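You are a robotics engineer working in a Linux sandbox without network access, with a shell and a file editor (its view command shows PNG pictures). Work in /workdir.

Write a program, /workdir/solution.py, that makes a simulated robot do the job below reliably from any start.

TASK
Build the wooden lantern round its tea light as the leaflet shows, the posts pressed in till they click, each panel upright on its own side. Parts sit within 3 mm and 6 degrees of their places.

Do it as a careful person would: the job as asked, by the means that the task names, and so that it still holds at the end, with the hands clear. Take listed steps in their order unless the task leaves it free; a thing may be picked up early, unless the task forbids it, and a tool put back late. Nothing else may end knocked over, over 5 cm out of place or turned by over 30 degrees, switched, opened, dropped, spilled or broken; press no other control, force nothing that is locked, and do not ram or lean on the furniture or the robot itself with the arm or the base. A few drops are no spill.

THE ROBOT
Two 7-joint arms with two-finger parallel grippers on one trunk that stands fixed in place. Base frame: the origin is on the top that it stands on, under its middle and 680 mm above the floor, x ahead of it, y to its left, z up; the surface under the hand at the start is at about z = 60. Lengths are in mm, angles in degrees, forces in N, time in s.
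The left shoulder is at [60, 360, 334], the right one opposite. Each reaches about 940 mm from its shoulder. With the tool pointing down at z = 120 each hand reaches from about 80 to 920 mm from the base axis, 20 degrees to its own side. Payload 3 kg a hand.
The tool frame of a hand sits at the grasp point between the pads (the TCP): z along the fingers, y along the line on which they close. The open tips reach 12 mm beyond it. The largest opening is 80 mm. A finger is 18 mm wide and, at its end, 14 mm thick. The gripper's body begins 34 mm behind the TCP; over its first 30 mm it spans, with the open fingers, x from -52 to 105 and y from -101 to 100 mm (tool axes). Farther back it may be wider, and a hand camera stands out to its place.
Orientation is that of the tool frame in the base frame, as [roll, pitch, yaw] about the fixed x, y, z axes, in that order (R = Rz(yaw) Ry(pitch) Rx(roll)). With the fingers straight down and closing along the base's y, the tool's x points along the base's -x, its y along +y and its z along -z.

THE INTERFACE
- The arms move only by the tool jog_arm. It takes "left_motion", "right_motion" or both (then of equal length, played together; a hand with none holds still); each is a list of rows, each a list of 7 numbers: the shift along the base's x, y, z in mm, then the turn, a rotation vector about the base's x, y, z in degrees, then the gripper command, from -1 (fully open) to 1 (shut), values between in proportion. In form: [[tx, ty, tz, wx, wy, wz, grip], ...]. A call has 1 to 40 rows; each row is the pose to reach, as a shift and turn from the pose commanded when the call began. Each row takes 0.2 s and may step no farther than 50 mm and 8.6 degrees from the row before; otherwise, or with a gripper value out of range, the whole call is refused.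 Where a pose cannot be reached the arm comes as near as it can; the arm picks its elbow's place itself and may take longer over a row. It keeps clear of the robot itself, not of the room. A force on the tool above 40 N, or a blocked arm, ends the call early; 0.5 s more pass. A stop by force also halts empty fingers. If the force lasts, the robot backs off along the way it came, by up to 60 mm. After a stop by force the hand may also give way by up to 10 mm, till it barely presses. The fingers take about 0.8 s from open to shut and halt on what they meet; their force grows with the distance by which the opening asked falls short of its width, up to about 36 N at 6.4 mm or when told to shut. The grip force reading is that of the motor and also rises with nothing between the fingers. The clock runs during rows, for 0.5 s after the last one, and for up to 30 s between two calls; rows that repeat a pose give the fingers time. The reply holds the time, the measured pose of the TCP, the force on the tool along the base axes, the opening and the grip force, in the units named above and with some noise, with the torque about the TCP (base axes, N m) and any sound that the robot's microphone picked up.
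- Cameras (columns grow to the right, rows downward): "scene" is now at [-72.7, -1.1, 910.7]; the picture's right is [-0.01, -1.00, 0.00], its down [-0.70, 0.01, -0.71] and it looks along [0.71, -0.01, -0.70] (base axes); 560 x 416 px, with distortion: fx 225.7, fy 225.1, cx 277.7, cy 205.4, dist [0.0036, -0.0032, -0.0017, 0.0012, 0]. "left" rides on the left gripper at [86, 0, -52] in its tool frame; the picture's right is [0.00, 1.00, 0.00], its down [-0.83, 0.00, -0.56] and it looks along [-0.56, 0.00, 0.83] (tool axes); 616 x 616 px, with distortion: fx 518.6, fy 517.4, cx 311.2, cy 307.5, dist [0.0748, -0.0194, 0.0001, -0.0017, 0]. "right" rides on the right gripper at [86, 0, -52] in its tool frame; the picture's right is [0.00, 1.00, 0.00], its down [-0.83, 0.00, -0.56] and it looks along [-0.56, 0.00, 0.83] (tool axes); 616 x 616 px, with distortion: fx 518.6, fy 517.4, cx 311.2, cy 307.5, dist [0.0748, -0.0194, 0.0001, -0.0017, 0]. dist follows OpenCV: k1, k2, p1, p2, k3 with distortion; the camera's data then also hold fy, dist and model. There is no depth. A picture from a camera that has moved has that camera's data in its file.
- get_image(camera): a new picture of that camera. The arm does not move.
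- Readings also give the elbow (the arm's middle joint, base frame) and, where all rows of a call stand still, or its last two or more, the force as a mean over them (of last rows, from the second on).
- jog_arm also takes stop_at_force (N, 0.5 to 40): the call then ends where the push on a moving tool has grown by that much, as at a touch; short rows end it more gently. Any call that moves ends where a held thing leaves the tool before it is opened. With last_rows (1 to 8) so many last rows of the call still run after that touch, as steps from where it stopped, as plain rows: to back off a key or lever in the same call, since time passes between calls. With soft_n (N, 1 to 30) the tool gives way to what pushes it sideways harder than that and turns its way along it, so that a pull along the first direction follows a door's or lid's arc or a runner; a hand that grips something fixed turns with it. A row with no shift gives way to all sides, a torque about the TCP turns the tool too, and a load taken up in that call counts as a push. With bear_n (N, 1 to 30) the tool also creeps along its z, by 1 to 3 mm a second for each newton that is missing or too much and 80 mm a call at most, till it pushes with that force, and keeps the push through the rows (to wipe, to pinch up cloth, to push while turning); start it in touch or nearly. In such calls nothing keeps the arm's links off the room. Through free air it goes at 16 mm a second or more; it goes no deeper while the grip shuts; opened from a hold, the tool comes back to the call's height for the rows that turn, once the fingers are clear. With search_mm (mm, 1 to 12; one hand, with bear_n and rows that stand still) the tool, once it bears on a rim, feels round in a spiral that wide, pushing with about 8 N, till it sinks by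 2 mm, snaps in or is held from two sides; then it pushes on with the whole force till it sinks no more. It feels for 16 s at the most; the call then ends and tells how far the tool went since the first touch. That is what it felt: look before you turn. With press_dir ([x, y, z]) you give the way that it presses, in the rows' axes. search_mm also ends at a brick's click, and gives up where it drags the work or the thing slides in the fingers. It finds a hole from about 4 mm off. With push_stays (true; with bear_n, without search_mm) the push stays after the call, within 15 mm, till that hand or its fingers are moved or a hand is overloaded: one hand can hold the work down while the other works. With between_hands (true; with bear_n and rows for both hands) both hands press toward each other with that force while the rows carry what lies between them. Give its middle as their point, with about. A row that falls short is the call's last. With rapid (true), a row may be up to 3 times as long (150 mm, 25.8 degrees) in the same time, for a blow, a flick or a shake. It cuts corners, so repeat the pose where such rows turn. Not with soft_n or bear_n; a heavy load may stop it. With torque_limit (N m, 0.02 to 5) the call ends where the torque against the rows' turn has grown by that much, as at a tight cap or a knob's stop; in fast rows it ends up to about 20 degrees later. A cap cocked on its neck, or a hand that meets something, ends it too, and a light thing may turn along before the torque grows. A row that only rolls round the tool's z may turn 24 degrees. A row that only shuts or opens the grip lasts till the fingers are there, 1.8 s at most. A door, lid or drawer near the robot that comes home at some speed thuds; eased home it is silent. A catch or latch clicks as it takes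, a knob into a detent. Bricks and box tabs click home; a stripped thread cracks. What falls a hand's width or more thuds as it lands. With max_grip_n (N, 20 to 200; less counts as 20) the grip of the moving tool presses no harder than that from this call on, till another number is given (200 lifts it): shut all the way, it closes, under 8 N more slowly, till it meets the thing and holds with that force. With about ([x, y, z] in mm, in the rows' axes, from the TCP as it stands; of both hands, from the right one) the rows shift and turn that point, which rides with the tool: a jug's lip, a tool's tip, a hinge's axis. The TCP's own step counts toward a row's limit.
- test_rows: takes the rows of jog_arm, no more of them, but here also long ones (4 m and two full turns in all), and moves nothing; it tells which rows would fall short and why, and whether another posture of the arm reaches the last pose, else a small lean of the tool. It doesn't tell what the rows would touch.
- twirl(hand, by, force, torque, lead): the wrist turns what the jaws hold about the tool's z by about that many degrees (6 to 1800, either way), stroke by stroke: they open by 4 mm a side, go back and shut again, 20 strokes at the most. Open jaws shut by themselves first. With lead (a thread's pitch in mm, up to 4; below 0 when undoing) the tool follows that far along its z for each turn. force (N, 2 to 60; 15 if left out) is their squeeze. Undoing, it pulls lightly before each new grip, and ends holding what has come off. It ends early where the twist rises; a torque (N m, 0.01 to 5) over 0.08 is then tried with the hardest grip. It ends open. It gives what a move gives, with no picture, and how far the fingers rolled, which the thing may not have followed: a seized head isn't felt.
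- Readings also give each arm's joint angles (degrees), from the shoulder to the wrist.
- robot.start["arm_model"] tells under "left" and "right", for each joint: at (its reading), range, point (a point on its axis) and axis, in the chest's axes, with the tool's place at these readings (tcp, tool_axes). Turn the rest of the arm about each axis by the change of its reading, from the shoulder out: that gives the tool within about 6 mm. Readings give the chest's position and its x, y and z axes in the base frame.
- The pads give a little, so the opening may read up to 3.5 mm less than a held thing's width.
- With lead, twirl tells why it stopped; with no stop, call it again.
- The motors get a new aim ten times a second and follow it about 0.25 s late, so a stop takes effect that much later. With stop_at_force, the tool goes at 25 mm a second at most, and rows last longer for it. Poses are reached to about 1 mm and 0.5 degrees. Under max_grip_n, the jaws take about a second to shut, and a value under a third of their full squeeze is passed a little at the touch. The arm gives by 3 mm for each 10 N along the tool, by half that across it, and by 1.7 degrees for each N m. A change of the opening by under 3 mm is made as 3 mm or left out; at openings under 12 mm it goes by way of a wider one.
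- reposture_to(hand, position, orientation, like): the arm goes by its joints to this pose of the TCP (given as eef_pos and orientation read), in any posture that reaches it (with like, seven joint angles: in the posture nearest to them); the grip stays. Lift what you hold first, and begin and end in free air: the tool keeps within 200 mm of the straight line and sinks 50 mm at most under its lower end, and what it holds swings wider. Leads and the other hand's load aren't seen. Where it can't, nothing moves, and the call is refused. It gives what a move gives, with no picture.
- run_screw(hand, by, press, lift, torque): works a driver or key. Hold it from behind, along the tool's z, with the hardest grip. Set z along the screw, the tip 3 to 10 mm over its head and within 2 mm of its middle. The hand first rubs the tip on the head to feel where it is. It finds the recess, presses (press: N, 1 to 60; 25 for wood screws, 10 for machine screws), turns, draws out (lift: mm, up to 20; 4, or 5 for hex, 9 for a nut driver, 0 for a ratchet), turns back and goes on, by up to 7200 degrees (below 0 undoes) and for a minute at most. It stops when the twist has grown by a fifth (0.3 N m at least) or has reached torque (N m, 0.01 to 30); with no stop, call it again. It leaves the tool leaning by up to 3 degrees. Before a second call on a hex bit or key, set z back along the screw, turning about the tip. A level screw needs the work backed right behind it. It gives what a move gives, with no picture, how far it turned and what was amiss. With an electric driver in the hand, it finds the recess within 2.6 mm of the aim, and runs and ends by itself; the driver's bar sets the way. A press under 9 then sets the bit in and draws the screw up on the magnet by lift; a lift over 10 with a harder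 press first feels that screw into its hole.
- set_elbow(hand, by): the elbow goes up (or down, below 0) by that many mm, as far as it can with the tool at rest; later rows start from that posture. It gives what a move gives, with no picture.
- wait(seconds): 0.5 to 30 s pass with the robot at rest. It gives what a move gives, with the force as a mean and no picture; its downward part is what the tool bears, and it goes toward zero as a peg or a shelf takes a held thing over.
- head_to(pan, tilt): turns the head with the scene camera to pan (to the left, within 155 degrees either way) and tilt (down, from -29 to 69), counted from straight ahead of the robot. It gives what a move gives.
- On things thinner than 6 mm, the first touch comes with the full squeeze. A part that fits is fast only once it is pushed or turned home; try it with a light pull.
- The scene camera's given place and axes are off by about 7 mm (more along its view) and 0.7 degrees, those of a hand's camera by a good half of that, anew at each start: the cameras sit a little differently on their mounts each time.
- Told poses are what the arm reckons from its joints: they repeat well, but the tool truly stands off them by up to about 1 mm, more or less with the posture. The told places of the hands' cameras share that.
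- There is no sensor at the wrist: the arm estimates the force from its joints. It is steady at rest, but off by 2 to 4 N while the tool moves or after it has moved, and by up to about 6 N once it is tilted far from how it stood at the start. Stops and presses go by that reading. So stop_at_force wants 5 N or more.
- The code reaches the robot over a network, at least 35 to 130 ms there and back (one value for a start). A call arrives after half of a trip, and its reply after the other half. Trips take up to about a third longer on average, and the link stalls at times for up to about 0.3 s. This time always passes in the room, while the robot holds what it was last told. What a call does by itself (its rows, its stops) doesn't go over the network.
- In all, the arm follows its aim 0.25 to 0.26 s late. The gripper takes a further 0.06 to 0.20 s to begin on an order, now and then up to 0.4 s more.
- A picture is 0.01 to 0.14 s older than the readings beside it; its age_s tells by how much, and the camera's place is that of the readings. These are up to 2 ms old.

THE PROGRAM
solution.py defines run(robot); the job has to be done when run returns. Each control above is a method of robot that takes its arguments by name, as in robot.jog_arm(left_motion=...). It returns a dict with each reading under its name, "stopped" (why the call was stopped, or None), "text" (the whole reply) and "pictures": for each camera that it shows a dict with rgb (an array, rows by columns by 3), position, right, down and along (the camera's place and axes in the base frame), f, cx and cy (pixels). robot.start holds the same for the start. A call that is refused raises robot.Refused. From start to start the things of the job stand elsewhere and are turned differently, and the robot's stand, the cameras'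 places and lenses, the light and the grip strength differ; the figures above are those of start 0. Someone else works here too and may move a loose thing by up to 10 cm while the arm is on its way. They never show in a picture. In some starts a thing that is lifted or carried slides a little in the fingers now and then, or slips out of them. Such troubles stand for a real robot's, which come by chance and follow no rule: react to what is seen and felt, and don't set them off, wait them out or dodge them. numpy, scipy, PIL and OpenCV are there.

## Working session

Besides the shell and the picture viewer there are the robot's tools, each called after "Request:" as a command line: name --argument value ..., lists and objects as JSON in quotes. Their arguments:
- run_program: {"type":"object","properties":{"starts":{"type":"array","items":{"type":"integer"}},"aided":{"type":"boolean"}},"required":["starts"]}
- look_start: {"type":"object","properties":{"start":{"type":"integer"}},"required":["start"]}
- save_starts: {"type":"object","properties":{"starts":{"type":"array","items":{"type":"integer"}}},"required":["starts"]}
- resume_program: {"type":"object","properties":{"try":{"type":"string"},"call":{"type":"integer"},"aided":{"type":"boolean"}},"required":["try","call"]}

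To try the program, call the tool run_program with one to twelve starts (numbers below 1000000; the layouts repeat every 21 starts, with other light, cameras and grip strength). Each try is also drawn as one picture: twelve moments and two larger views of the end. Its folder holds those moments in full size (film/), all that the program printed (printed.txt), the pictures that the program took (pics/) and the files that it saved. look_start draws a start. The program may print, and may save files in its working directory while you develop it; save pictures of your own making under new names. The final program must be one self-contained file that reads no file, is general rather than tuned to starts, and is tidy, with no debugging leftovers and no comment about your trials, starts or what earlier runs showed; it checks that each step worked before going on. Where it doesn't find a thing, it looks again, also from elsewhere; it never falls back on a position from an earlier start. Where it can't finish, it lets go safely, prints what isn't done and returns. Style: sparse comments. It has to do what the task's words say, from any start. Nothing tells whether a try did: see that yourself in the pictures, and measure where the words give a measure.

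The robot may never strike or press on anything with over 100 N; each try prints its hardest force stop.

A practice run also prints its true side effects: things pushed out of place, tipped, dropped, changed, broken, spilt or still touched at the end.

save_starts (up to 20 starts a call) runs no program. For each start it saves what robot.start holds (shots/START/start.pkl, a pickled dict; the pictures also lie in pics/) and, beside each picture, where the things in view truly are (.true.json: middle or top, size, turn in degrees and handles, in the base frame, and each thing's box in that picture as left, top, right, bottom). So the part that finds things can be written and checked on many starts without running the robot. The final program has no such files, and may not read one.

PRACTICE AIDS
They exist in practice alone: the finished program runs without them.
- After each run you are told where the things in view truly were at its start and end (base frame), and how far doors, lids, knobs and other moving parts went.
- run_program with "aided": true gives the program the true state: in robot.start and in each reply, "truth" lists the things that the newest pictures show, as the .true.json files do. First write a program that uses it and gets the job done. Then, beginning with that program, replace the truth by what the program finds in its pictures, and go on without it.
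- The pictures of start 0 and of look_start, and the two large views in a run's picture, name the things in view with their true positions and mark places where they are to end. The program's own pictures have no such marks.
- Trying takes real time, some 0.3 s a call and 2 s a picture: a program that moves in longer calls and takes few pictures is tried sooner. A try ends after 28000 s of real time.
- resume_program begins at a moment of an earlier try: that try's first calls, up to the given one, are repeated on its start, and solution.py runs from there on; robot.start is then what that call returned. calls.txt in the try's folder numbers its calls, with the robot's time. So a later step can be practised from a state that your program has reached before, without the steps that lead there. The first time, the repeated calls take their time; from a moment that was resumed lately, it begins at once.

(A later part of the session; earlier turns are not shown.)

```bash
cd /workdir && cat src/d_arm.py src/e_world.py
```

```text
# ---------------------------------------------------------------- the arm's geometry

class Chain:
    """Forward and inverse kinematics of one arm, for many postures at once."""

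    def __init__(self, start, hand):
        model = start["arm_model"][hand]
        chest = pose(start["chest position"], axes=np.array(start["chest axes"]).T)
        self.zero = np.array(model["at"])
        self.low, self.high = np.array(model["range"]).T
        self.points = apply(chest, model["point"])
        axes = np.array(model["axis"]) @ chest[:3, :3].T
        self.axes = axes / norm(axes, axis=1)[:, None]
        self.cross = np.array([np.cross(np.eye(3), axis) for axis in self.axes])
        self.tool = inv(self.links(np.array([start[hand + "_joint angles"]]))[0, 6]) @ tool_reading(start, hand)
        self.shoulder = self.points[1]
        self.link_of, self.balls, self.radii = self.cover_links()

    def cover_links(self):
        shoulder, upper, elbow, wrist, flange = self.points[[1, 2, 3, 4, 6]]
        fore = wrist + self.axes[4] * ((elbow - wrist) @ self.axes[4]) * 0.75
        head = flange + self.axes[6] * ((wrist - flange) @ self.axes[6])
        balls = [(0, shoulder - Z * d, r) for d, r in ((0, 85), (90, 75), (170, 70), (250, 90))]
        balls += [(1, shoulder + self.axes[1] * d, 68) for d in (-75, 75)]
        balls += [(2, shoulder + (upper - shoulder) * f, 63) for f in (0.3, 0.45, 0.6, 0.8)]
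        balls += [(3, elbow + self.axes[3] * d, 58) for d in (-52, 0, 52)]
        balls += [(3, (elbow + fore) / 2, 60)]
        balls += [(4, fore + (wrist - fore) * f, 58) for f in (0, 0.15, 0.3, 0.45)]
        balls += [(4, fore + (wrist - fore) * f + self.axes[5] * d, r) for d in (-75, 75)
                  for f, r in ((0.6, 36), (0.8, 42), (1, 50))]
        balls += [(5, wrist, 54), (5, (wrist + head) / 2, 52), (5, head, 52), (6, (head + flange) / 2, 50),
                  (6, flange * 0.85 + head * 0.15, 46)]
        return (np.array(column) for column in zip(*balls))

    def links(self, q):
        angle = np.radians(q - self.zero)[..., None, None]
        joint = np.zeros((len(q), 7, 4, 4))
        joint[..., :3, :3] = np.eye(3) + np.sin(angle) * self.cross + (1 - np.cos(angle)) * (self.cross @ self.cross)
        joint[..., :3, 3] = self.points - (joint[..., :3, :3] @ self.points[..., None])[..., 0]
        joint[..., 3, 3] = 1
        for k in range(1, 7):
            joint[:, k] = joint[:, k - 1] @ joint[:, k]
        return joint

    def forward(self, q):
        return self.links(q)[:, 6] @ self.tool

    def spheres(self, q):
        links = self.links(q)[:, self.link_of]
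        return (links[..., :3, :3] @ self.balls[..., None])[..., 0] + links[..., :3, 3]

    def jacobian(self, links):
        """The tool's motion for each joint; a turn of one radian counts as 200 mm."""
        axes = (links[..., :3, :3] @ self.axes[..., None])[..., 0]
        points = (links[..., :3, :3] @ self.points[..., None])[..., 0] + links[..., :3, 3]
        return np.concatenate([np.cross(axes, (links[:, 6] @ self.tool)[:, None, :3, 3] - points), 200 * axes], 2)

    def seeds(self, goals, swivel):
        """Elbow-up postures that face the goals."""
        way = goals[:, :3, 3] - 200 * goals[:, :3, 2] - self.shoulder
        heading = np.degrees(np.arctan2(way[:, 1], way[:, 0])) * np.sign(self.axes[0, 2])
        q = np.tile([0.0, 0, swivel, 115, 0, 65, 0], (len(goals), 1))
        q[:, 0] = heading - swivel
        rest = self.forward(q)[:, :3, :3].transpose(0, 2, 1) @ goals[:, :3, :3]
        roll = np.degrees(np.arctan2(rest[:, 1, 0] - rest[:, 0, 1], rest[:, 0, 0] + rest[:, 1, 1]))
        middle = (self.low[6] + self.high[6]) / 2
        q[:, 6] = middle + wrap(roll * np.sign(self.axes[6] @ self.tool[:3, 2]) - middle)
        return np.clip(q, self.low + 5, self.high - 5)

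    def strain(self, q):
        """Grows as a posture nears the joints' ends or loses a way to move."""
        room = np.minimum(q - self.low, self.high - q)
        ease = np.linalg.svd(self.jacobian(self.links(q)), compute_uv=False)[:, 5]
        return (4 * ramp(room, 25, 4) ** 3).sum(1) + 99 * (room.min(1) < 3) + 4 * ramp(ease, 85, 25) ** 2 + 99 * (ease < 18)

    def solve(self, goals, q, rounds=25):
        """Least joint motion from q to each goal; gives the postures and how far they fall short."""
        q = np.array(q, float)
        for _ in range(rounds + 1):
            links = self.links(q)
            tool = links[:, 6] @ self.tool
            twist = Rotation.from_matrix(goals[:, :3, :3] @ tool[:, :3, :3].transpose(0, 2, 1)).as_rotvec()
            miss = np.c_[goals[:, :3, 3] - tool[:, :3, 3], 200 * twist]
            short = norm(miss, axis=1)
            if _ == rounds or short.max() < 0.3:
                break
            J = self.jacobian(links)
            step = np.degrees(J @ np.linalg.solve(J.transpose(0, 2, 1) @ J + 60 * np.eye(6), miss[..., None]))[..., 0]
            step *= np.minimum(1, 20 / (np.abs(step).max(1, keepdims=True) + 1e-9))
            q = np.clip(q + step, self.low, self.high)
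        return q, short


def tool_reading(reply, hand):
    axes = Rotation.from_euler("xyz", reply[hand + "_orientation"], degrees=True).as_matrix()
    return pose(reply[hand + "_eef_pos"], axes=axes)


# ---------------------------------------------------------------- what is known of the table

AREA = (90, -480), (1020, 480)
FALL_AREA = (30, -620), (1050, 620)
WIDE_AREA = (250, -850), (850, 850)
HOLDER_FLOOR = {"post": 5.0, **{name: 4.0 for name in PANELS}}
KIT = ("leaflet", "leaflet", "post holder", "panel holder", "panel holder", "base", "roof", "tea light", *PANELS,
       *["post"] * 4)
LANDINGS = {  # height and tilt in which a round or flat part may come to rest
    "tea light": [(10, 0), (22, 0), (8, 25), (19, 90), (31, 90), (25, 134), (37, 134)],
    "roof": [(12, 0), (22, 0), (106, 0), (12, 12), (25, 25), (40, 43), (52, 62), (33, 149)],
}
FAIR, GOOD = 0.33, 0.6


def settle(views, thing, others, shift=6.0, angle=6.0):
    """Refines the place of a thing, which stays level unless it has fallen; gives how well it then fits the pictures."""
    before = thing.T
    if thing.fallen:
        for scale in 1, 0.4:
            snap(views, thing, others, free_twists(thing, scale * shift, scale * angle))
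            fit(views, thing, others, [2, 2, 2, 2, 2, 2])
    else:
        snap(views, thing, others, flat_twists(shift, angle * (thing.shape.period > 0)))
        fit(views, thing, others, [4, 4, 0.4, 0.1, 0.1, 3])
    if not thing.shape.period:
        thing.T = thing.T @ pose(yaw=yaw_of(inv(thing.T) @ before))
    share, count = match(views, thing, others)
    return share * colour_match(views, thing, others) * min(count / 25, 1)


def end_for_end(thing):
    middle = thing.shape.middle
    return thing.T @ pose(middle, axes=turn(Y * 180)) @ pose(-middle)


class World:
    def __init__(self):
        self.z, self.things = 0.0, []

    def all(self, kind):
        return [thing for thing in self.things if thing.kind == kind and not thing.lost]

    def but(self, *left_out):
        return [thing for thing in self.things if thing not in left_out and not thing.lost]

    def find_table(self, views):
        ground, heights = Ground(views, *AREA, 5.0), np.arange(-90, 181, 15.0)
        scores = [sum(score for kind in ("base", "roof")
                      for score, _ in ground.search(SHAPES[kind], pose(Z * z), 90, 1)) for z in heights]
        self.z = heights[np.argmax(gaussian_filter1d(scores, 0.7))]

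    def complete(self):
        leaflets = [thing for thing in self.all("leaflet") if abs(thing.at[1]) < AREA[1][1]]
        return leaflets and all(len(self.all(kind)) == KIT.count(kind) for kind in KIT if kind != "leaflet")

    def guesses(self, views, thing, reach):
        kind, shape = thing.kind, thing.shape
        low, high = WIDE_AREA if kind == "leaflet" else FALL_AREA if thing.fallen else AREA
        if reach:
            low, high = np.clip(np.clip(thing.middle[:2], low, high) + [[-reach], [reach]], *FALL_AREA)
        ground = Ground(views, low, high, 4.0 if kind == "leaflet" else 3.0, self.but(thing) if thing.fallen else ())
        if kind == "post":
            found = [holder.T @ pose([*hole, HOLDER_FLOOR[kind]]) for holder in self.all("post holder") for hole in rectangle(30)]
        else:
            found = [T for _, T in ground.search(shape, pose(Z * (self.z + HOLDER_FLOOR.get(kind, 0))), shape.period, 5)]
        period = 90 if kind == "lantern" else shape.period or 1
        found = [T @ pose(yaw=period * round((yaw_of(thing.T) - yaw_of(T)) / period)) for T in found]
        if kind == "lantern":
            return [T @ pose(yaw=side) for T in found[:3] for side in (0, 90, -90, 180)]
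        if thing.fallen and kind in LANDINGS:
            for z, tilt in LANDINGS[kind]:
                rest = pose(Z * (self.z + z), axes=turn(X * tilt))
                found += [T for _, T in ground.search(shape, rest, 360 if tilt else shape.period, 3)]
        elif thing.fallen:
            for T in fill_hue(views, kind, self.but(thing), np.r_[low, self.z - 3], np.r_[high, self.z + 135]):
                level_side = np.degrees(np.arctan2(T[2, 1], T[2, 0]))
                found += [T @ pose(yaw=level_side + roll) for roll in (0, 22, 45, 68)] if kind == "post" else [T]
        return found

    def find(self, views, thing, reach=None, least=FAIR, also=()):
        """Moves the thing to where it fits the pictures best, if that is better than `least`."""
        others, best = self.but(thing), None
        for T in [*also, *self.guesses(views, thing, reach)]:
            trial = Thing(thing.kind, T, thing.shape)
            trial.fallen = thing.fallen
            if not any(other.holds(trial.middle[None], [4, 4, 0]).any() or norm(other.middle - trial.middle) < 25
                       and other.kind == trial.kind for other in others):
                score = settle(views, trial, others)
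                if 0.6 * FAIR < score < 0.8:
                    score = settle(views, trial, others)
                if score > least:
                    best, least = trial, score + 0.02
        note('   find', thing.kind, least, best and best.middle, best and best.T[:3, 2], best and yaw_of(best.T))
        if best:
            thing.T, thing.lost = best.T, False
        return best is not None

    def refine_fallen(self, views, thing):
        """Fits a fallen part closely and tells its top from its bottom."""
        others, results = self.but(thing), []
        settle(views, thing, others, 3, 3)
        for T in [thing.T, end_for_end(thing)] if thing.kind in HUES else [thing.T]:
            thing.T = T
            fit(views, thing, others, [1, 1, 1, 1, 1, 1])
            results.append((match(views, thing, others)[0], thing.T))
        note('   ends', [r[0] for r in results], colour_match(views, thing, others), thing.middle)
        score, thing.T = max(results, key=lambda result: result[0])
        thing.views, thing.lost = views, score * colour_match(views, thing, others) < 0.42

    def review(self, views):
        """Follows the things in plain sight that fit the pictures clearly better somewhere else."""
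        for thing in self.but():
            others, trial = self.but(thing), Thing(thing.kind, thing.T, thing.shape)
            if not thing.fallen and len(thing.shape.edges) and match(views, trial, others)[1] > 0.2 * len(thing.shape.edges) + 20:
                score = settle(views, trial, others)
                note('   review', thing.kind, score, match(views, trial, others)[1], offset(thing.T, trial.T))
                if score < FAIR:
                    self.find(views, thing, 110, max(score + 0.25, 0.5))

    def track(self, views, thing, shift):
        """Refines the thing's place; makes sure from the newest picture that it has not been moved."""
        before, others = thing.T, self.but(thing)
        settle(views, thing, others, shift, shift)
        share, count = match(views[-1:], thing, others)
        note('track', thing.kind, share, count, offset(before, thing.T), thing.at, yaw_of(thing.T))
        if count < 15 or share > GOOD:
            return
        if not thing.fallen and self.find(views[-1:], thing, 60, max(share + 0.15, FAIR)):
            thing.lost = norm(thing.at - before[:3, 3]) > 10
        else:
            thing.lost = share < FAIR
        if thing.lost:
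            raise Trouble(f"the {thing.kind} is not where it was")
```

```bash
cd /workdir && cat src/f_motion.py
```

```text
# ---------------------------------------------------------------- moving the arms

MAST = np.array([[0, 0, 20, 62], [0, 0, 90, 62], [0, 0, 160, 55], *[[-30, 0, z, 45] for z in range(220, 900, 60)]])
JOINT_WEIGHTS = np.array([1.5, 1.5, 1, 1, 0.5, 0.5, 0.4])


class Obstacles:
    """All that one arm has to keep clear of."""

    def __init__(self, arm, things, other_q):
        other, column = arm.other.chain, arm.chain.link_of == 0
        hand = Thing("hand", other.forward(other_q[None])[0], arm.other.shape)
        self.chain, self.floor = arm.chain, arm.world.z
        self.cloud = np.vstack([apply(thing.T, thing.shape.cloud) for thing in [*things, hand]])
        self.tree = cKDTree(self.cloud)
        self.balls = np.vstack([MAST[:, :3], other.spheres(other_q[None])[0], self.chain.balls[column]])
        self.radii = np.r_[MAST[:, 3], other.radii, self.chain.radii[column]]

    def from_boxes(self, tools, boxes):
        """For each tool pose and each box that rides on the tool: the gap to the nearest obstacle, up to 50 mm."""
        centres, radii = np.vstack([self.cloud, self.balls]), np.r_[np.zeros(len(self.cloud)), self.radii]
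        low, high = (boxes[:, :3] - boxes[:, 3:]).min(0) - 50, (boxes[:, :3] + boxes[:, 3:]).max(0) + 50
        gaps = np.minimum(50, tools[:, 2, :3] @ boxes[:, :3].T - np.abs(tools[:, 2, :3]) @ boxes[:, 3:].T
                          + tools[:, 2, 3:] - self.floor)
        centres, bounds = np.ascontiguousarray(centres.T), (high - low)[:, None] / 2 + radii
        for gap, T in zip(gaps, tools):
            local = T[:3, :3].T @ (centres - T[:3, 3:])
            near = (np.abs(local - (low + high)[:, None] / 2) < bounds).all(0)
            outside = np.maximum(np.abs(local[:, near] - boxes[:, :3, None]) - boxes[:, 3:, None], 0)
            gap[:] = np.minimum(gap, (norm(outside, axis=1) - radii[near]).min(1, initial=50))
        return gaps

    def from_arm(self, q):
        moving = self.chain.link_of > 0
        centres, radii = self.chain.spheres(q)[:, moving], self.chain.radii[moving]
        gaps = np.minimum(self.tree.query(centres, distance_upper_bound=130)[0], centres[..., 2] - self.floor)
        robot = cdist(centres.reshape(-1, 3), self.balls).reshape(len(q), len(radii), -1) - self.radii
        robot[:, self.chain.link_of[moving] < 4, -4:] = np.inf
        return (np.minimum(gaps, robot.min(2)) - radii).min(1)

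    def from_all(self, q, boxes):
        return np.minimum(self.from_boxes(self.chain.forward(q), boxes).min(1), self.from_arm(q))

    def stations(self, path, opening):
        """For each of many paths, given as arrays of tool poses: its cost, and the posture to start it from."""
        shape = path[0].shape[:-2]
        path, opening = np.array(path).reshape(len(path), -1, 4, 4), np.broadcast_to(opening, shape).ravel()
        count = path.shape[1]
        q = np.vstack([self.chain.seeds(path[0], swivel) for swivel in (0, -40, 40)])
        cost, alive = np.repeat([0, 0.2, 0.2], count), np.arange(3 * count)
        for k, poses in enumerate(path):
            q, short = self.chain.solve(poses[alive % count], q)
            gap = self.from_arm(q)
            cost[alive] += (self.chain.strain(q) + 5 * ramp(gap, 45, 8) ** 2) / len(path) + 99 * ((short > 1) | (gap < 8))
            if k == 0:
                start = q.copy()
            q, alive = q[cost[alive] < 15], alive[cost[alive] < 15]
            if not len(alive):
                break
        best = cost.reshape(3, count).argmin(0) * count + np.arange(count)
        cost, start = cost[best], start[best]
        for k in np.nonzero(cost < 15)[0]:
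            gaps = self.from_boxes(path[:, k], hand_shape(round(opening[k])).boxes).min(0)
            body, fingers = gaps[:2].min(), gaps[2:].min()
            cost[k] += 3 * ramp(body, 16, 3) ** 2 + 2 * ramp(fingers, 4, 0) + 99 * (body < 3 or fingers < 0.8)
        return np.where(cost < 15, cost, np.inf).reshape(shape), start.reshape(*shape, 7)

    def waypoints(self, ends, boxes):
        """Free postures above and between two postures."""
        chain, rng = self.chain, np.random.default_rng(0)
        moves = list(itertools.product((0, 1), (40, 100, 170, 250), (0, 0.1, 0.25)))
        tools = chain.forward(ends[[end for end, _, _ in moves]])
        for T, (_, rise, inward) in zip(tools, moves):
            T[:3, 3] += rise * Z + inward * (chain.shoulder - T[:3, 3]) * [1, 1, 0]
        raised = chain.solve(tools, ends[[end for end, _, _ in moves]])[0]
        pairs = raised[rng.integers(len(raised), size=(2, 500))]
        strewn = pairs[0] + rng.random((500, 1)) * (pairs[1] - pairs[0]) + rng.normal(size=(500, 7)) * 22
        at = chain.forward(strewn)[:, :3, 3]
        strewn = strewn[(at[:, 0] > 200) & (at[:, 0] < 800) & (np.abs(at[:, 1]) < 620) & (at[:, 2] < self.floor + 620)]
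        strewn = strewn[(chain.strain(strewn) < 8) & (self.from_all(strewn, boxes) > 28)]
        return np.vstack([raised[chain.strain(raised) < 20], strewn[:90]])

    def route(self, start, goal, boxes):
        """Postures that lead from start to goal with as much room as can be had."""
        nodes = ends = np.array([start, goal])
        at_ends = self.from_all(ends, boxes)

        @functools.cache
        def room(i, j):
            q = np.linspace(nodes[i], nodes[j], 2 + int(np.abs((nodes[j] - nodes[i]) * JOINT_WEIGHTS).max() / 3))
            gaps = self.from_all(q, boxes)
            excused = gaps > (at_ends - 2 + 0.6 * np.abs((q[:, None] - ends) * JOINT_WEIGHTS).max(2)).min(1)
            return gaps[~excused].min(initial=50)

        if room(0, 1) > 28:
            return [goal]
        nodes = np.vstack([ends, self.waypoints(ends, boxes)])
        for needed in 28, 15, 8:
            lengths = cdist(nodes * JOINT_WEIGHTS, nodes * JOINT_WEIGHTS) + 25
            for _ in range(250):
                after, way = dijkstra(lengths, indices=1, return_predecessors=True)[1], [0]
                if after[0] < 0:
                    break
                while way[-1] != 1 and room(*sorted((way[-1], after[way[-1]]))) > needed:
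                    way.append(after[way[-1]])
                if way[-1] == 1:
                    return nodes[way[1:]]
                lengths[way[-1], after[way[-1]]] = lengths[after[way[-1]], way[-1]] = 0
        raise Trouble("there is no clear way for the arm")


class Link:
    """The robot, with its newest readings."""

    def __init__(self, robot):
        self.robot, self.reply, self.clicks = robot, robot.start, 0

    def call(self, name, **arguments):
        try:
            self.reply = getattr(self.robot, name)(**arguments)
        except self.robot.Refused as refusal:
            raise Trouble(f"{name} was refused: {refusal}") from refusal
        self.clicks += any(word in str(self.reply.get("heard")) for word in ("snap", "click"))
        return self.reply


class Arm:
    def __init__(self, link, hand, world):
        self.link, self.hand, self.world = link, hand, world
        self.chain = Chain(link.reply, hand)
        self.side = np.sign(self.chain.shoulder[1])
        self.mount, self.squeeze = np.zeros(6), -1.0
        self.home = self.posture(pose([412, self.side * 607, 480], axes=DOWN))
        self.other = self.load = self.grip = self.hold = None

    @property
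    def tool(self):
        return tool_reading(self.link.reply, self.hand)

    @property
    def q(self):
        return np.array(self.link.reply[self.hand + "_joint angles"], float)

    @property
    def width(self):
        return self.link.reply[self.hand + "_width"]

    @property
    def force(self):
        return np.array(self.link.reply[self.hand + "_ft_force"])

    @property
    def shape(self):
        return hand_shape(round(self.width))

    def obstacles(self, *left_out):
        """What will be in the way once the other arm is parked."""
        return Obstacles(self, self.world.but(self.load, self.other.load, *left_out), self.other.home)

    def surroundings(self):
        return Obstacles(self, self.world.but(self.load), self.other.q)

    def boxes(self):
        if not self.load:
            return self.shape.boxes
        points = apply(self.grip, self.load.shape.cloud)
        return np.vstack([self.shape.boxes, boxes_between(points.min(0), points.max(0))])

    def carry(self):
        if self.load:
            self.load.T = self.tool @ self.grip
        for arm in self, self.other:
            if arm.load and arm.width < arm.hold - 2.5:
                load, arm.load = arm.load, None
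                load.lost = load.fallen = True
                raise Trouble(f"the {load.kind} slipped out of the fingers")

    def move(self, shift=(0, 0, 0), spin=(0, 0, 0), step=25.0, rest=0, **options):
        """One straight move; gives by how much it fell short."""
        twist, before = np.r_[shift, spin].astype(float), self.tool
        n = int(np.clip(np.ceil(max(norm(shift) / step, norm(spin) / 5)), 1, 40 - rest))
        rows = [[*(twist * min(k / n, 1)).round(3).tolist(), self.squeeze] for k in range(1, n + 1 + rest)]
        self.link.call("jog_arm", **{self.hand + "_motion": rows}, **options)
        self.carry()
        return offset(self.tool, nudged(before, twist))

    def go(self, goal, within=2.0, step=5.0):
        """Moves through free air, stopping at any touch, till the tool reads this near to the goal."""
        for _ in range(3):
            miss = offset(self.tool, goal)
            if norm(miss[:3]) < within and norm(miss[3:]) < within / 2:
                return
            short = self.move(miss[:3], miss[3:], step, stop_at_force=10)
            if self.link.reply["stopped"] or norm(short[:3]) > 5:
                raise Trouble(f"the {self.hand} hand did not get through: {self.link.reply['stopped']}")

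    def open(self, opening):
        self.squeeze = 1 - min(opening, 80) / 40
        if abs(self.width - min(opening, 80)) > 1:
            self.move()

    def shut(self):
        self.squeeze = 1.0
        self.move(rest=2)

    def let_go(self):
        self.load = None
        self.open(self.width + 15)

    def look(self):
        self.link.call("wait", seconds=0.5)
        self.carry()
        picture = self.link.robot.get_image(camera=self.hand)["pictures"][self.hand]
        return View(picture, self.tool, self.width, self.mount)

    def swing(self, q):
        """Goes by the joints, in pieces where the tool would stray far from a straight line."""
        start = self.q
        tools, sweep = self.chain.forward(np.linspace(start, q, 15)), np.abs(q - start).max()
        at, goal = tools[:, :3, 3], tools[-1]
        strays = norm(at - np.linspace(at[0], at[-1], 15), axis=1).max() > 120 or at[:, 2].min() < at[[0, -1], 2].min() - 30
        if strays or sweep > 170:
            self.swing((start + q) / 2)
            return self.swing(q)
        if sweep < 1:
            return
        try:
            angles = Rotation.from_matrix(goal[:3, :3]).as_euler("xyz", degrees=True)
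            self.link.call("reposture_to", hand=self.hand, position=goal[:3, 3].tolist(), orientation=angles.tolist(),
                           like=q.tolist())
        except Trouble:
            for T in tools[2::3]:
                self.go(T, 4, 25)
        self.carry()
        if self.link.reply["stopped"]:
            way = self.chain.forward((self.q + 0.02 * (q - start))[None])[0, :3, 3] - self.chain.forward(self.q[None])[0, :3, 3]
            way *= 40 / (norm(way) + 1e-6)
            self.world.things.append(Thing("obstacle", shifted(self.tool, way), self.shape))
            self.move(-way, step=5, stop_at_force=10)
            raise Trouble(f"the {self.hand} arm met something that it did not know of")

    def travel(self, goal):
        for q in self.surroundings().route(self.q, goal, self.boxes()):
            self.swing(q)

    def rise(self):
        """Goes straight up till the hand and its load are above the parts."""
        boxes, T = self.boxes(), self.tool
        lowest = (T[2, 3] + boxes[:, :3] @ T[2, :3] - boxes[:, 3:] @ np.abs(T[2, :3])).min()
        if lowest < self.world.z + 130:
            self.move(Z * (self.world.z + 140 - lowest), step=12)

    def withdraw(self, by=60):
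        self.move(-by * self.tool[:3, 2], step=5, stop_at_force=10)

    def posture(self, T):
        return self.chain.solve(T[None], self.chain.seeds(T[None], 0), 40)[0][0]

    def park(self):
        if np.abs(self.q - self.home).max() > 8:
            self.travel(self.home)

    def viewpoint(self, point, distance, unlike):
        """The cost and posture of the best view of a point, with the hand turned unlike it was for the given views."""
        tools = []
        for yaw, pitch, roll in itertools.product(range(0, 360, 30), (0, 17, 34), (0, -22, 22)):
            R = turn(Z * yaw) @ DOWN @ turn(Y * pitch) @ turn(X * roll)
            tools.append(pose(point - R @ (CAMERA[:3, 3] + distance * CAMERA[:3, 2]), axes=R))
        tools, obstacles = np.array(tools), self.obstacles()
        sights = (tools @ CAMERA)[:, :3, 2]
        cost, q = obstacles.stations([tools], self.width)
        cost += 3 * (1 + sights[:, 2]) + np.abs(q - self.q).max(1) / 200
        cost += 9 * ramp(obstacles.from_boxes(tools, self.boxes()).min(1), 50, 15)
        sight_lines = point - sights[:, None] * np.linspace(70, distance, 12)[:, None]
        cost += 6 * (obstacles.tree.query(sight_lines)[0].min(1) < 15)
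        for view in unlike:
            cost += 2 * ramp(tools[:, :3, 1] @ view.tool[:3, 1], 0, 1) + 3 * ramp(sights @ view.T[:3, 2], 0.75, 1)
        return cost.min(), q[cost.argmin()]

    def look_at(self, point, distance, unlike=()):
        self.other.park()
        cost, q = self.viewpoint(point, distance, unlike)
        if not np.isfinite(cost):
            raise Trouble(f"the {self.hand} hand cannot get a view there")
        self.travel(q)
        return self.look()
```

```bash
cd /workdir && cat src/g_job.py
```

```text
# ---------------------------------------------------------------- ways to hold the parts

Grip = collections.namedtuple("Grip", "pose width opening cost")
Handling = collections.namedtuple("Handling", "height width opening turns yaws tilts entry")
HANDLING = {
    "base": Handling(16.5, 0, 0, 4, (0,), (0, 10, 20, 30), 0),
    "tea light": Handling(18.8, 37, 56, 12, (0,), (0, 10, 20, 28, 36), 4),
    "post": Handling(89, 18, 38, 4, (0,), (0, 10, 20, 30, 40), 8),
    "roof": Handling(24, 24, 46, 4, (0, 30, 60), (0, 12, 24), 8),
    **{name: Handling(82, 4, 24, 2, (0,), (0, 9, 18), 90) for name in PANELS},
}
FLAT = turn(X * 90), turn(X * -90)
PANEL_RIM = np.vstack([lattice((-24, 0, 24), [0], (7, 82)), lattice((-29, 29), [0], (16, 45, 74))])
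SPARE = {  # for fallen parts: points to hold, tool axes to swing round from, depths short of the points, width, opening
    "post": [(np.outer((20, 38, 56, 74, 89), Z), [DOWN], (0, 4, 8), 18, 34)],
    "tea light": [([Z * 8.5], [DOWN], (0, 4, 8, 12), 37, 54), ([Z * 20.5], [DOWN], [0], 37, 54), ([[18, 0, 8.5]], FLAT, [0], 17, 30)],
    "roof": [([Z * 24], [DOWN], [0], 24, 46), (lattice([50], (-30, 0, 30), [3]), FLAT, [0], 6, 26)],
    **{name: [(np.outer((14, 30, 45, 60, 75), Z), [turn(Z * 90)], (3, 6, 8, 9, 10), 73, 80), (PANEL_RIM, [DOWN], [0], 4, 22)]
       for name in PANELS},
}


def columns(grips):
    return Grip(*map(np.array, zip(*grips)))


@functools.cache
def turnings(kind):
    n = HANDLING[kind].turns
    return np.array([pose(yaw=360 * k / n) for k in range(n)])


@functools.cache
def working_grips(kind):
    """Tool poses in the part's frame from above; on low things the lower corner of the fingertips keeps its height."""
    how, grips = HANDLING[kind], []
    for yaw, tilt in itertools.product(how.yaws, sorted({sign * tilt for tilt in how.tilts for sign in (1, -1)})):
        axes = turn(Z * yaw) @ DOWN @ turn(Y * tilt)
        rise = (np.abs(axes[2]) @ [9.5, 0, 11.5] - 11.5) * (how.height < 20)
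        grips.append(Grip(pose(Z * (how.height + rise), axes=axes), how.width, how.opening, 0.0))
    return grips


@functools.cache
def all_grips(kind, spare):
    grips = list(working_grips(kind))
    for points, frames, backs, width, opening in SPARE[kind] if spare else ():
        for point, axes, pitch, back in itertools.product(points, frames, range(0, 360, 15), backs):
            T = pose(point, axes=axes @ turn(Y * pitch)) @ pose(-Z * back)
            if not Thing("hand", T, hand_shape(opening)).holds(SHAPES[kind].cloud, 2).any():
                grips.append(Grip(T, width, opening, 2 + back / 3))
    return [grip._replace(pose=turning @ grip.pose) for grip in grips for turning in turnings(kind)]


def swept(opening):
    """The room that a hand takes up while it comes or goes along its fingers."""
    return hand_shape(round(opening)).boxes + [0, 0, -35, 0, 0, 35]


def separation(T, boxes, others):
    """The least gap between some boxes and others that stand in each of the poses T."""
    own, theirs = np.broadcast_to(np.eye(3), (len(T), 3, 3)), T[:, :3, :3].transpose(0, 2, 1)
    axes = np.concatenate([own, theirs, np.cross(own[:, :, None], theirs[:, None]).reshape(-1, 9, 3)], 1)
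    axes /= norm(axes, axis=2, keepdims=True) + 1e-6
    local = axes @ T[:, :3, :3]
    apart = (axes @ boxes[:, :3].T)[..., None] - (local @ others[:, :3].T + axes @ T[:, :3, 3:])[:, :, None]
    extent = (np.abs(axes) @ boxes[:, 3:].T)[..., None] + (np.abs(local) @ others[:, 3:].T)[:, :, None]
    return (np.abs(apart) - extent).max(1).min((1, 2))


def crowding(held, takers):
    """What it costs to take a part by each of some grips while the other hand holds it."""
    gaps = np.zeros(len(takers.cost))
    for opening in set(takers.opening):
        alike = takers.opening == opening
        gaps[alike] = separation(inv(held.pose) @ takers.pose[alike], swept(min(held.width + 15, 80)), swept(opening))
    return np.where(gaps > 8, 8 * ramp(gaps, 30, 8) ** 2, np.inf)


# ---------------------------------------------------------------- planning the steps

SEATS = {
    "tea light": [pose(Z * RECESS_FLOOR)],
    "post": [pose([*corner, BASE_TOP - TENON]) for corner in CORNERS],
    "roof": [pose(Z * (BASE_TOP - TENON + POST_BODY_TOP))],
    **{name: [pose(turn(Z * a) @ [PITCH, 0, BASE_TOP], a + 90) for a in (0, 90, 180, 270)] for name in PANELS},
}
PRESS_SPOTS = [pose(yaw=a) @ pose([40, 0, BASE_TOP]) for a in range(0, 360, 45)]
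STEPS = ("tea light", *["post"] * 4, *PANELS, "roof")
SIDE_FROM_FIR = {"fir": 0, "house": 1, "heart": 2, "star": 3}  # anticlockwise, seen from above
STANDOFF, HAND_OVER_COST = 110.0, 10.0

Plan = collections.namedtuple("Plan", "cost arm thing grip q seat")


def tools_at(kind, poses, grips):
    """The tool's pose for each grip, each pose of the part and each of its turnings."""
    return np.array(poses)[:, None] @ turnings(kind) @ columns(grips).pose[:, None, None]


def approach(goals):
    return [goals @ pose(-Z * back) for back in (STANDOFF, 45, 0)]


def slant(tools):
    return np.degrees(np.arccos(np.clip(-tools[..., 2, 2], -1, 1)))


def hover_height(kind):
    """How high above its seat a part arrives."""
    return max(HANDLING[kind].entry + 35, 130 - SEATS[kind][0][2, 3])


def argmin(cost):
    return np.unravel_index(cost.argmin(), cost.shape)


class Planner:
    def __init__(self, world, arms, lantern):
        self.world, self.arms, self.lantern = world, arms, lantern
        self.fitted, self.setbacks, self.rng = [], 0, np.random.default_rng(0)
        between = Delaunay([thing.at[:2] for thing in world.but() if abs(thing.at[1]) < AREA[1][1]])
        points = lattice(*(np.arange(low, high, 15.0) for low, high in zip(*AREA)), [world.z])
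        self.table = points[between.find_simplex(points[:, :2]) >= 0]

    @property
    def todo(self):
        return STEPS[len(self.fitted):]

    def varied(self, cost):
        """After setbacks, other ways than the cheapest get their turn."""
        return cost + self.rng.random(cost.shape) * min(max(self.setbacks - 1, 0), 5)

    def pick_costs(self, arm, things):
        kind = things[0].kind
        goals = tools_at(kind, [thing.T for thing in things], working_grips(kind))
        cost, q = arm.obstacles().stations(approach(goals) + [shifted(goals, Z * 50)], HANDLING[kind].opening)
        return cost + slant(goals) / 16, q

    def place_costs(self, arm, kind, seats, grips, *left_out):
        goals = tools_at(kind, seats, grips)
        path = [shifted(goals, Z * f * hover_height(kind)) for f in (1, 0.4, 0)]
        cost, q = arm.obstacles(*left_out).stations(path, np.minimum(columns(grips).width + 15, 80)[:, None, None])
        return cost + slant(goals) / 16, q

    def open_seats(self, kind):
        sides = dict(self.fitted)
        if kind in PANELS and "fir" in sides:
            return [(sides["fir"] + SIDE_FROM_FIR[kind]) % 4]
        return [k for k in range(len(SEATS[kind])) if (kind, k) not in self.fitted]

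    def seat_poses(self, kind):
        return [self.lantern.T @ SEATS[kind][k] for k in self.open_seats(kind)]

    def outlook(self, sites):
        """What the steps to come would cost, for each site of the lantern and each side that the fir may take."""
        total = np.zeros((len(sites), 4))
        for kind in dict.fromkeys(self.todo):
            things, indices = self.world.all(kind), self.open_seats(kind)
            seats = [site @ SEATS[kind][k] for site in sites for k in indices]
            cost = np.full(len(seats), 100.0 if kind == self.todo[0] else 20.0)
            for arm in self.arms if things else ():
                picks = self.pick_costs(arm, things)[0].min((1, 2))
                usable = picks < min(picks.min() + 6, np.inf)
                if usable.any():
                    grips = list(itertools.compress(working_grips(kind), usable))
                    places = self.place_costs(arm, kind, seats, grips, self.lantern, *things)[0]
                    cost = np.minimum(cost, (picks[usable, None] + places.min(2)).min(0))
            cost = cost.reshape(len(sites), -1)
            if kind in PANELS and len(indices) == 4:
                total += np.roll(cost, -SIDE_FROM_FIR[kind], 1)
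            else:
                total += cost.sum(1, keepdims=True)
        return total

    def next_seats(self):
        kind = self.todo[0]
        return [self.outlook([self.lantern.T])[0].argmin()] if kind == "fir" else self.open_seats(kind)

    def plan_fetch(self):
        """The best way to fetch the next part; of several seats, the most awkward one is filled first."""
        kind, indices = self.todo[0], self.next_seats()
        things, grips = self.world.all(kind), working_grips(kind)
        seats, plans = [self.lantern.T @ SEATS[kind][k] for k in indices], collections.defaultdict(list)
        for arm in self.arms:
            picks, q = self.pick_costs(arm, things)
            picks = self.varied(picks + np.abs(q - arm.q).max(3) / 400)
            places = self.place_costs(arm, kind, seats, grips, *things[:kind != "post"])[0].min(2)
            for index, place in zip(indices, places.T):
                cost = picks + place[:, None, None]
                g, t, s = argmin(cost)
                grip = grips[g]._replace(pose=turnings(kind)[s] @ grips[g].pose)
                plans[index].append(Plan(cost.min(), arm, things[t], grip, q[g, t, s], index))
        best = [min(rivals, key=lambda plan: plan.cost) for rivals in plans.values()]
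        return max(best, key=lambda plan: plan.cost if np.isfinite(plan.cost) else -1)

    def takeovers(self, arm, thing, held, depth):
        """The grips by which the other hand may take a part, and what each costs for each way that it is held."""
        takers = [grip for grip in all_grips(thing.kind, depth > 1) if grip.cost < 3.1]
        onward = columns(takers).cost + self.onward(arm.other, thing, takers, depth - 1)
        return takers, HAND_OVER_COST + onward + [crowding(grip, columns(takers)) for grip in held]

    def onward(self, arm, thing, held, depth):
        """For each way of holding a part: the cost of seating it, with up to `depth` hand-overs."""
        cost, upright = np.full(len(held), np.inf), slant(columns(held).pose) < 62
        if upright.any():
            grips = list(itertools.compress(held, upright))
            cost[upright] = self.place_costs(arm, thing.kind, self.seat_poses(thing.kind), grips, thing)[0].min((1, 2))
        return np.minimum(cost, self.takeovers(arm, thing, held, depth)[1].min(1)) if depth else cost

    def plan_rescue(self, thing):
        """The best way to take up a fallen part so that it can be brought to its seat."""
        grips = [grip for grip in all_grips(thing.kind, True) if slant(thing.T @ grip.pose) < 62]
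        goals, picks = thing.T @ columns(grips).pose, []
        for arm in self.arms:
            cost, q = arm.obstacles().stations(approach(goals), columns(grips).opening)
            picks.append((arm, self.varied(cost + columns(grips).cost + slant(goals) / 16), q))
        best = Plan(np.inf, None, thing, None, None, None)
        for depth, (arm, cost, q) in itertools.product((1, 2), picks):
            usable = cost.argsort()[:min(150, np.isfinite(cost).sum())]
            if len(usable) and best.cost > depth * HAND_OVER_COST * (depth > 1) + 8:
                total = cost[usable] + self.onward(arm, thing, [grips[k] for k in usable], depth)
                k = usable[total.argmin()]
                best = min(best, Plan(total.min(), arm, thing, grips[k], q[k], None), key=lambda plan: plan.cost)
        return best

    def plan_hand_over(self, giver):
        """The posture in which to offer the part, and the other hand's plan for taking it."""
        thing, taker, rng, options = giver.load, giver.other, self.rng, []
        takers, cost = self.takeovers(giver, thing, [giver_grip := held_by(giver)], 1)
        if not np.isfinite(cost.min()):
            takers, cost = self.takeovers(giver, thing, [giver_grip], 2)
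        cost, room = self.varied(cost[0]), giver.obstacles()
        for k in cost.argsort()[:min(4, np.isfinite(cost).sum())]:
            axes = Rotation.random(3000, random_state=rng).as_matrix()
            axes = axes[(giver.side * axes[:, 1] @ (giver_grip.pose[:3, 2] - takers[k].pose[:3, 2])).argsort()[:300]]
            spots = rng.uniform([280, -200, self.world.z + 150], [680, 200, self.world.z + 420], (len(axes), 3))
            parts = np.array([pose(spot, axes=R) for spot, R in zip(spots, axes)]) @ pose(-thing.shape.middle)
            give, give_q = room.stations([parts @ giver_grip.pose @ pose(-Z * back) for back in (0, 70)], giver.width)
            take, take_q = taker.obstacles().stations(approach(parts @ takers[k].pose), takers[k].opening)
            total = cost[k] + give + take + (spots[:, 2] - self.world.z) / 80 + 20 * ramp(room.tree.query(spots)[0], 130, 70)
            options += [(total[n], give_q[n], take_q[n], takers[k]) for n in np.nonzero(np.isfinite(total))[0]]
        for total, give_q, take_q, grip in sorted(options, key=lambda option: option[0])[:60]:
            goal = giver.chain.forward(give_q[None]) @ giver.grip @ grip.pose
            postures = np.vstack([take_q, taker.chain.solve(goal, take_q[None])[0]])
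            if Obstacles(taker, [], give_q).from_arm(postures).min() > 25:
                return give_q, Plan(total, taker, thing, grip, take_q, None)
        raise Impossible(f"the {thing.kind} cannot be handed over")

    def clutter(self, *left_out):
        feet = [circle(MAST[0, 3])] + [circle(130, arm.chain.shoulder[:2]) for arm in self.arms]
        return np.vstack([apply(thing.T, thing.shape.cloud) for thing in self.world.but(*left_out)]
                         + [level(foot, self.world.z) for foot in feet])

    def free_spots(self, thing):
        room = cKDTree(self.clutter(thing)[:, :2]).query(self.table[:, :2])[0]
        return self.table[np.argsort(-room)[:60:5]]

    def sites(self, may_turn):
        """Places that the lantern can slide to in a straight line and that lie well for one arm or both."""
        here, cloud = self.lantern.T, self.clutter(self.lantern)
        low = cloud[cloud[:, 2] < self.world.z + 130]
        tall = cKDTree(np.vstack([cloud[cloud[:, 2] > self.world.z + 100, :2], MAST[:1, :2]]))
        points = np.vstack([self.lantern.at, self.table[norm(self.table - self.lantern.at, axis=1) < 320]])
        reach = np.array([norm((points - arm.chain.shoulder)[:, :2], axis=1) for arm in self.arms])
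        strain = (ramp(reach, 560, 900) + ramp(reach, 400, 150)) * 3 + ramp(tall.query(points[:, :2])[0], 240, 80)
        strain += norm(points - self.lantern.at, axis=1) / 1000

        def room(T):
            return np.abs(apply(inv(T), low)[:, :2]).max(1).min()

        def clear(site):
            way = offset(here, site)
            return all(room(nudged(here, way * f)) > min(66, room(here) - 1) for f in np.linspace(1, 0.05, 20))

        sites = []
        for spin, ranking in itertools.product((0, -22, 22, -45, 45) if may_turn else (0,), (strain.max(0), *strain)):
            chosen = []
            for point in points[ranking.argsort()]:
                site = pose(point, yaw_of(here) + spin)
                if all(norm(offset(site, other)) > 20 for other in sites + chosen) and clear(site):
                    chosen.append(site)
                    if len(chosen) == (2 if may_turn else 4):
                        break
            sites += chosen
        return sites

    def plan_slide(self):
        """A better site for the lantern, and how to hold it by a part, or press on the bare base, to slide it there."""
        kind = self.fitted[-1][0] if self.fitted else "base"
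        spots = [SEATS[kind][k] for name, k in self.fitted if name == kind] or PRESS_SPOTS
        handles = [Thing(kind, self.lantern.T @ spot) for spot in spots]
        sites = [self.lantern.T] + self.sites(len(self.fitted) > 1)
        outlook = self.outlook(sites).min(1)
        note('sites', [(*site[:2, 3].round(), round(yaw_of(site)), cost) for site, cost in sorted(zip(sites, outlook), key=lambda p: p[1])[:6]], outlook[0], len(sites))
        grips, picks = working_grips(kind), [self.pick_costs(arm, handles) for arm in self.arms]
        goals = tools_at(kind, [handle.T for handle in handles], grips)
        for k in outlook.argsort():
            if outlook[k] > outlook[0] - 3:
                break
            way = offset(self.lantern.T, sites[k])
            path = approach(goals) + [nudged(self.lantern.T, way * f) @ inv(self.lantern.T) @ goals for f in (0.25, 0.5, 0.75, 1)]
            path.append(shifted(path[-1], Z * 60))
            cost = self.varied(np.array([pick + arm.obstacles(self.lantern).stations(path, HANDLING[kind].opening)[0]
                                         for arm, (pick, _) in zip(self.arms, picks)]) + slant(goals) / 16)
            a, g, t, s = argmin(cost)
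            if np.isfinite(cost.min()):
                grip = grips[g]._replace(pose=turnings(kind)[s] @ grips[g].pose)
                return Plan(cost.min(), self.arms[a], handles[t], grip, picks[a][1][g, t, s], sites[k])
        return None


def held_by(arm):
    return Grip(inv(arm.grip), arm.hold, arm.hold + 15, 0.0)
```

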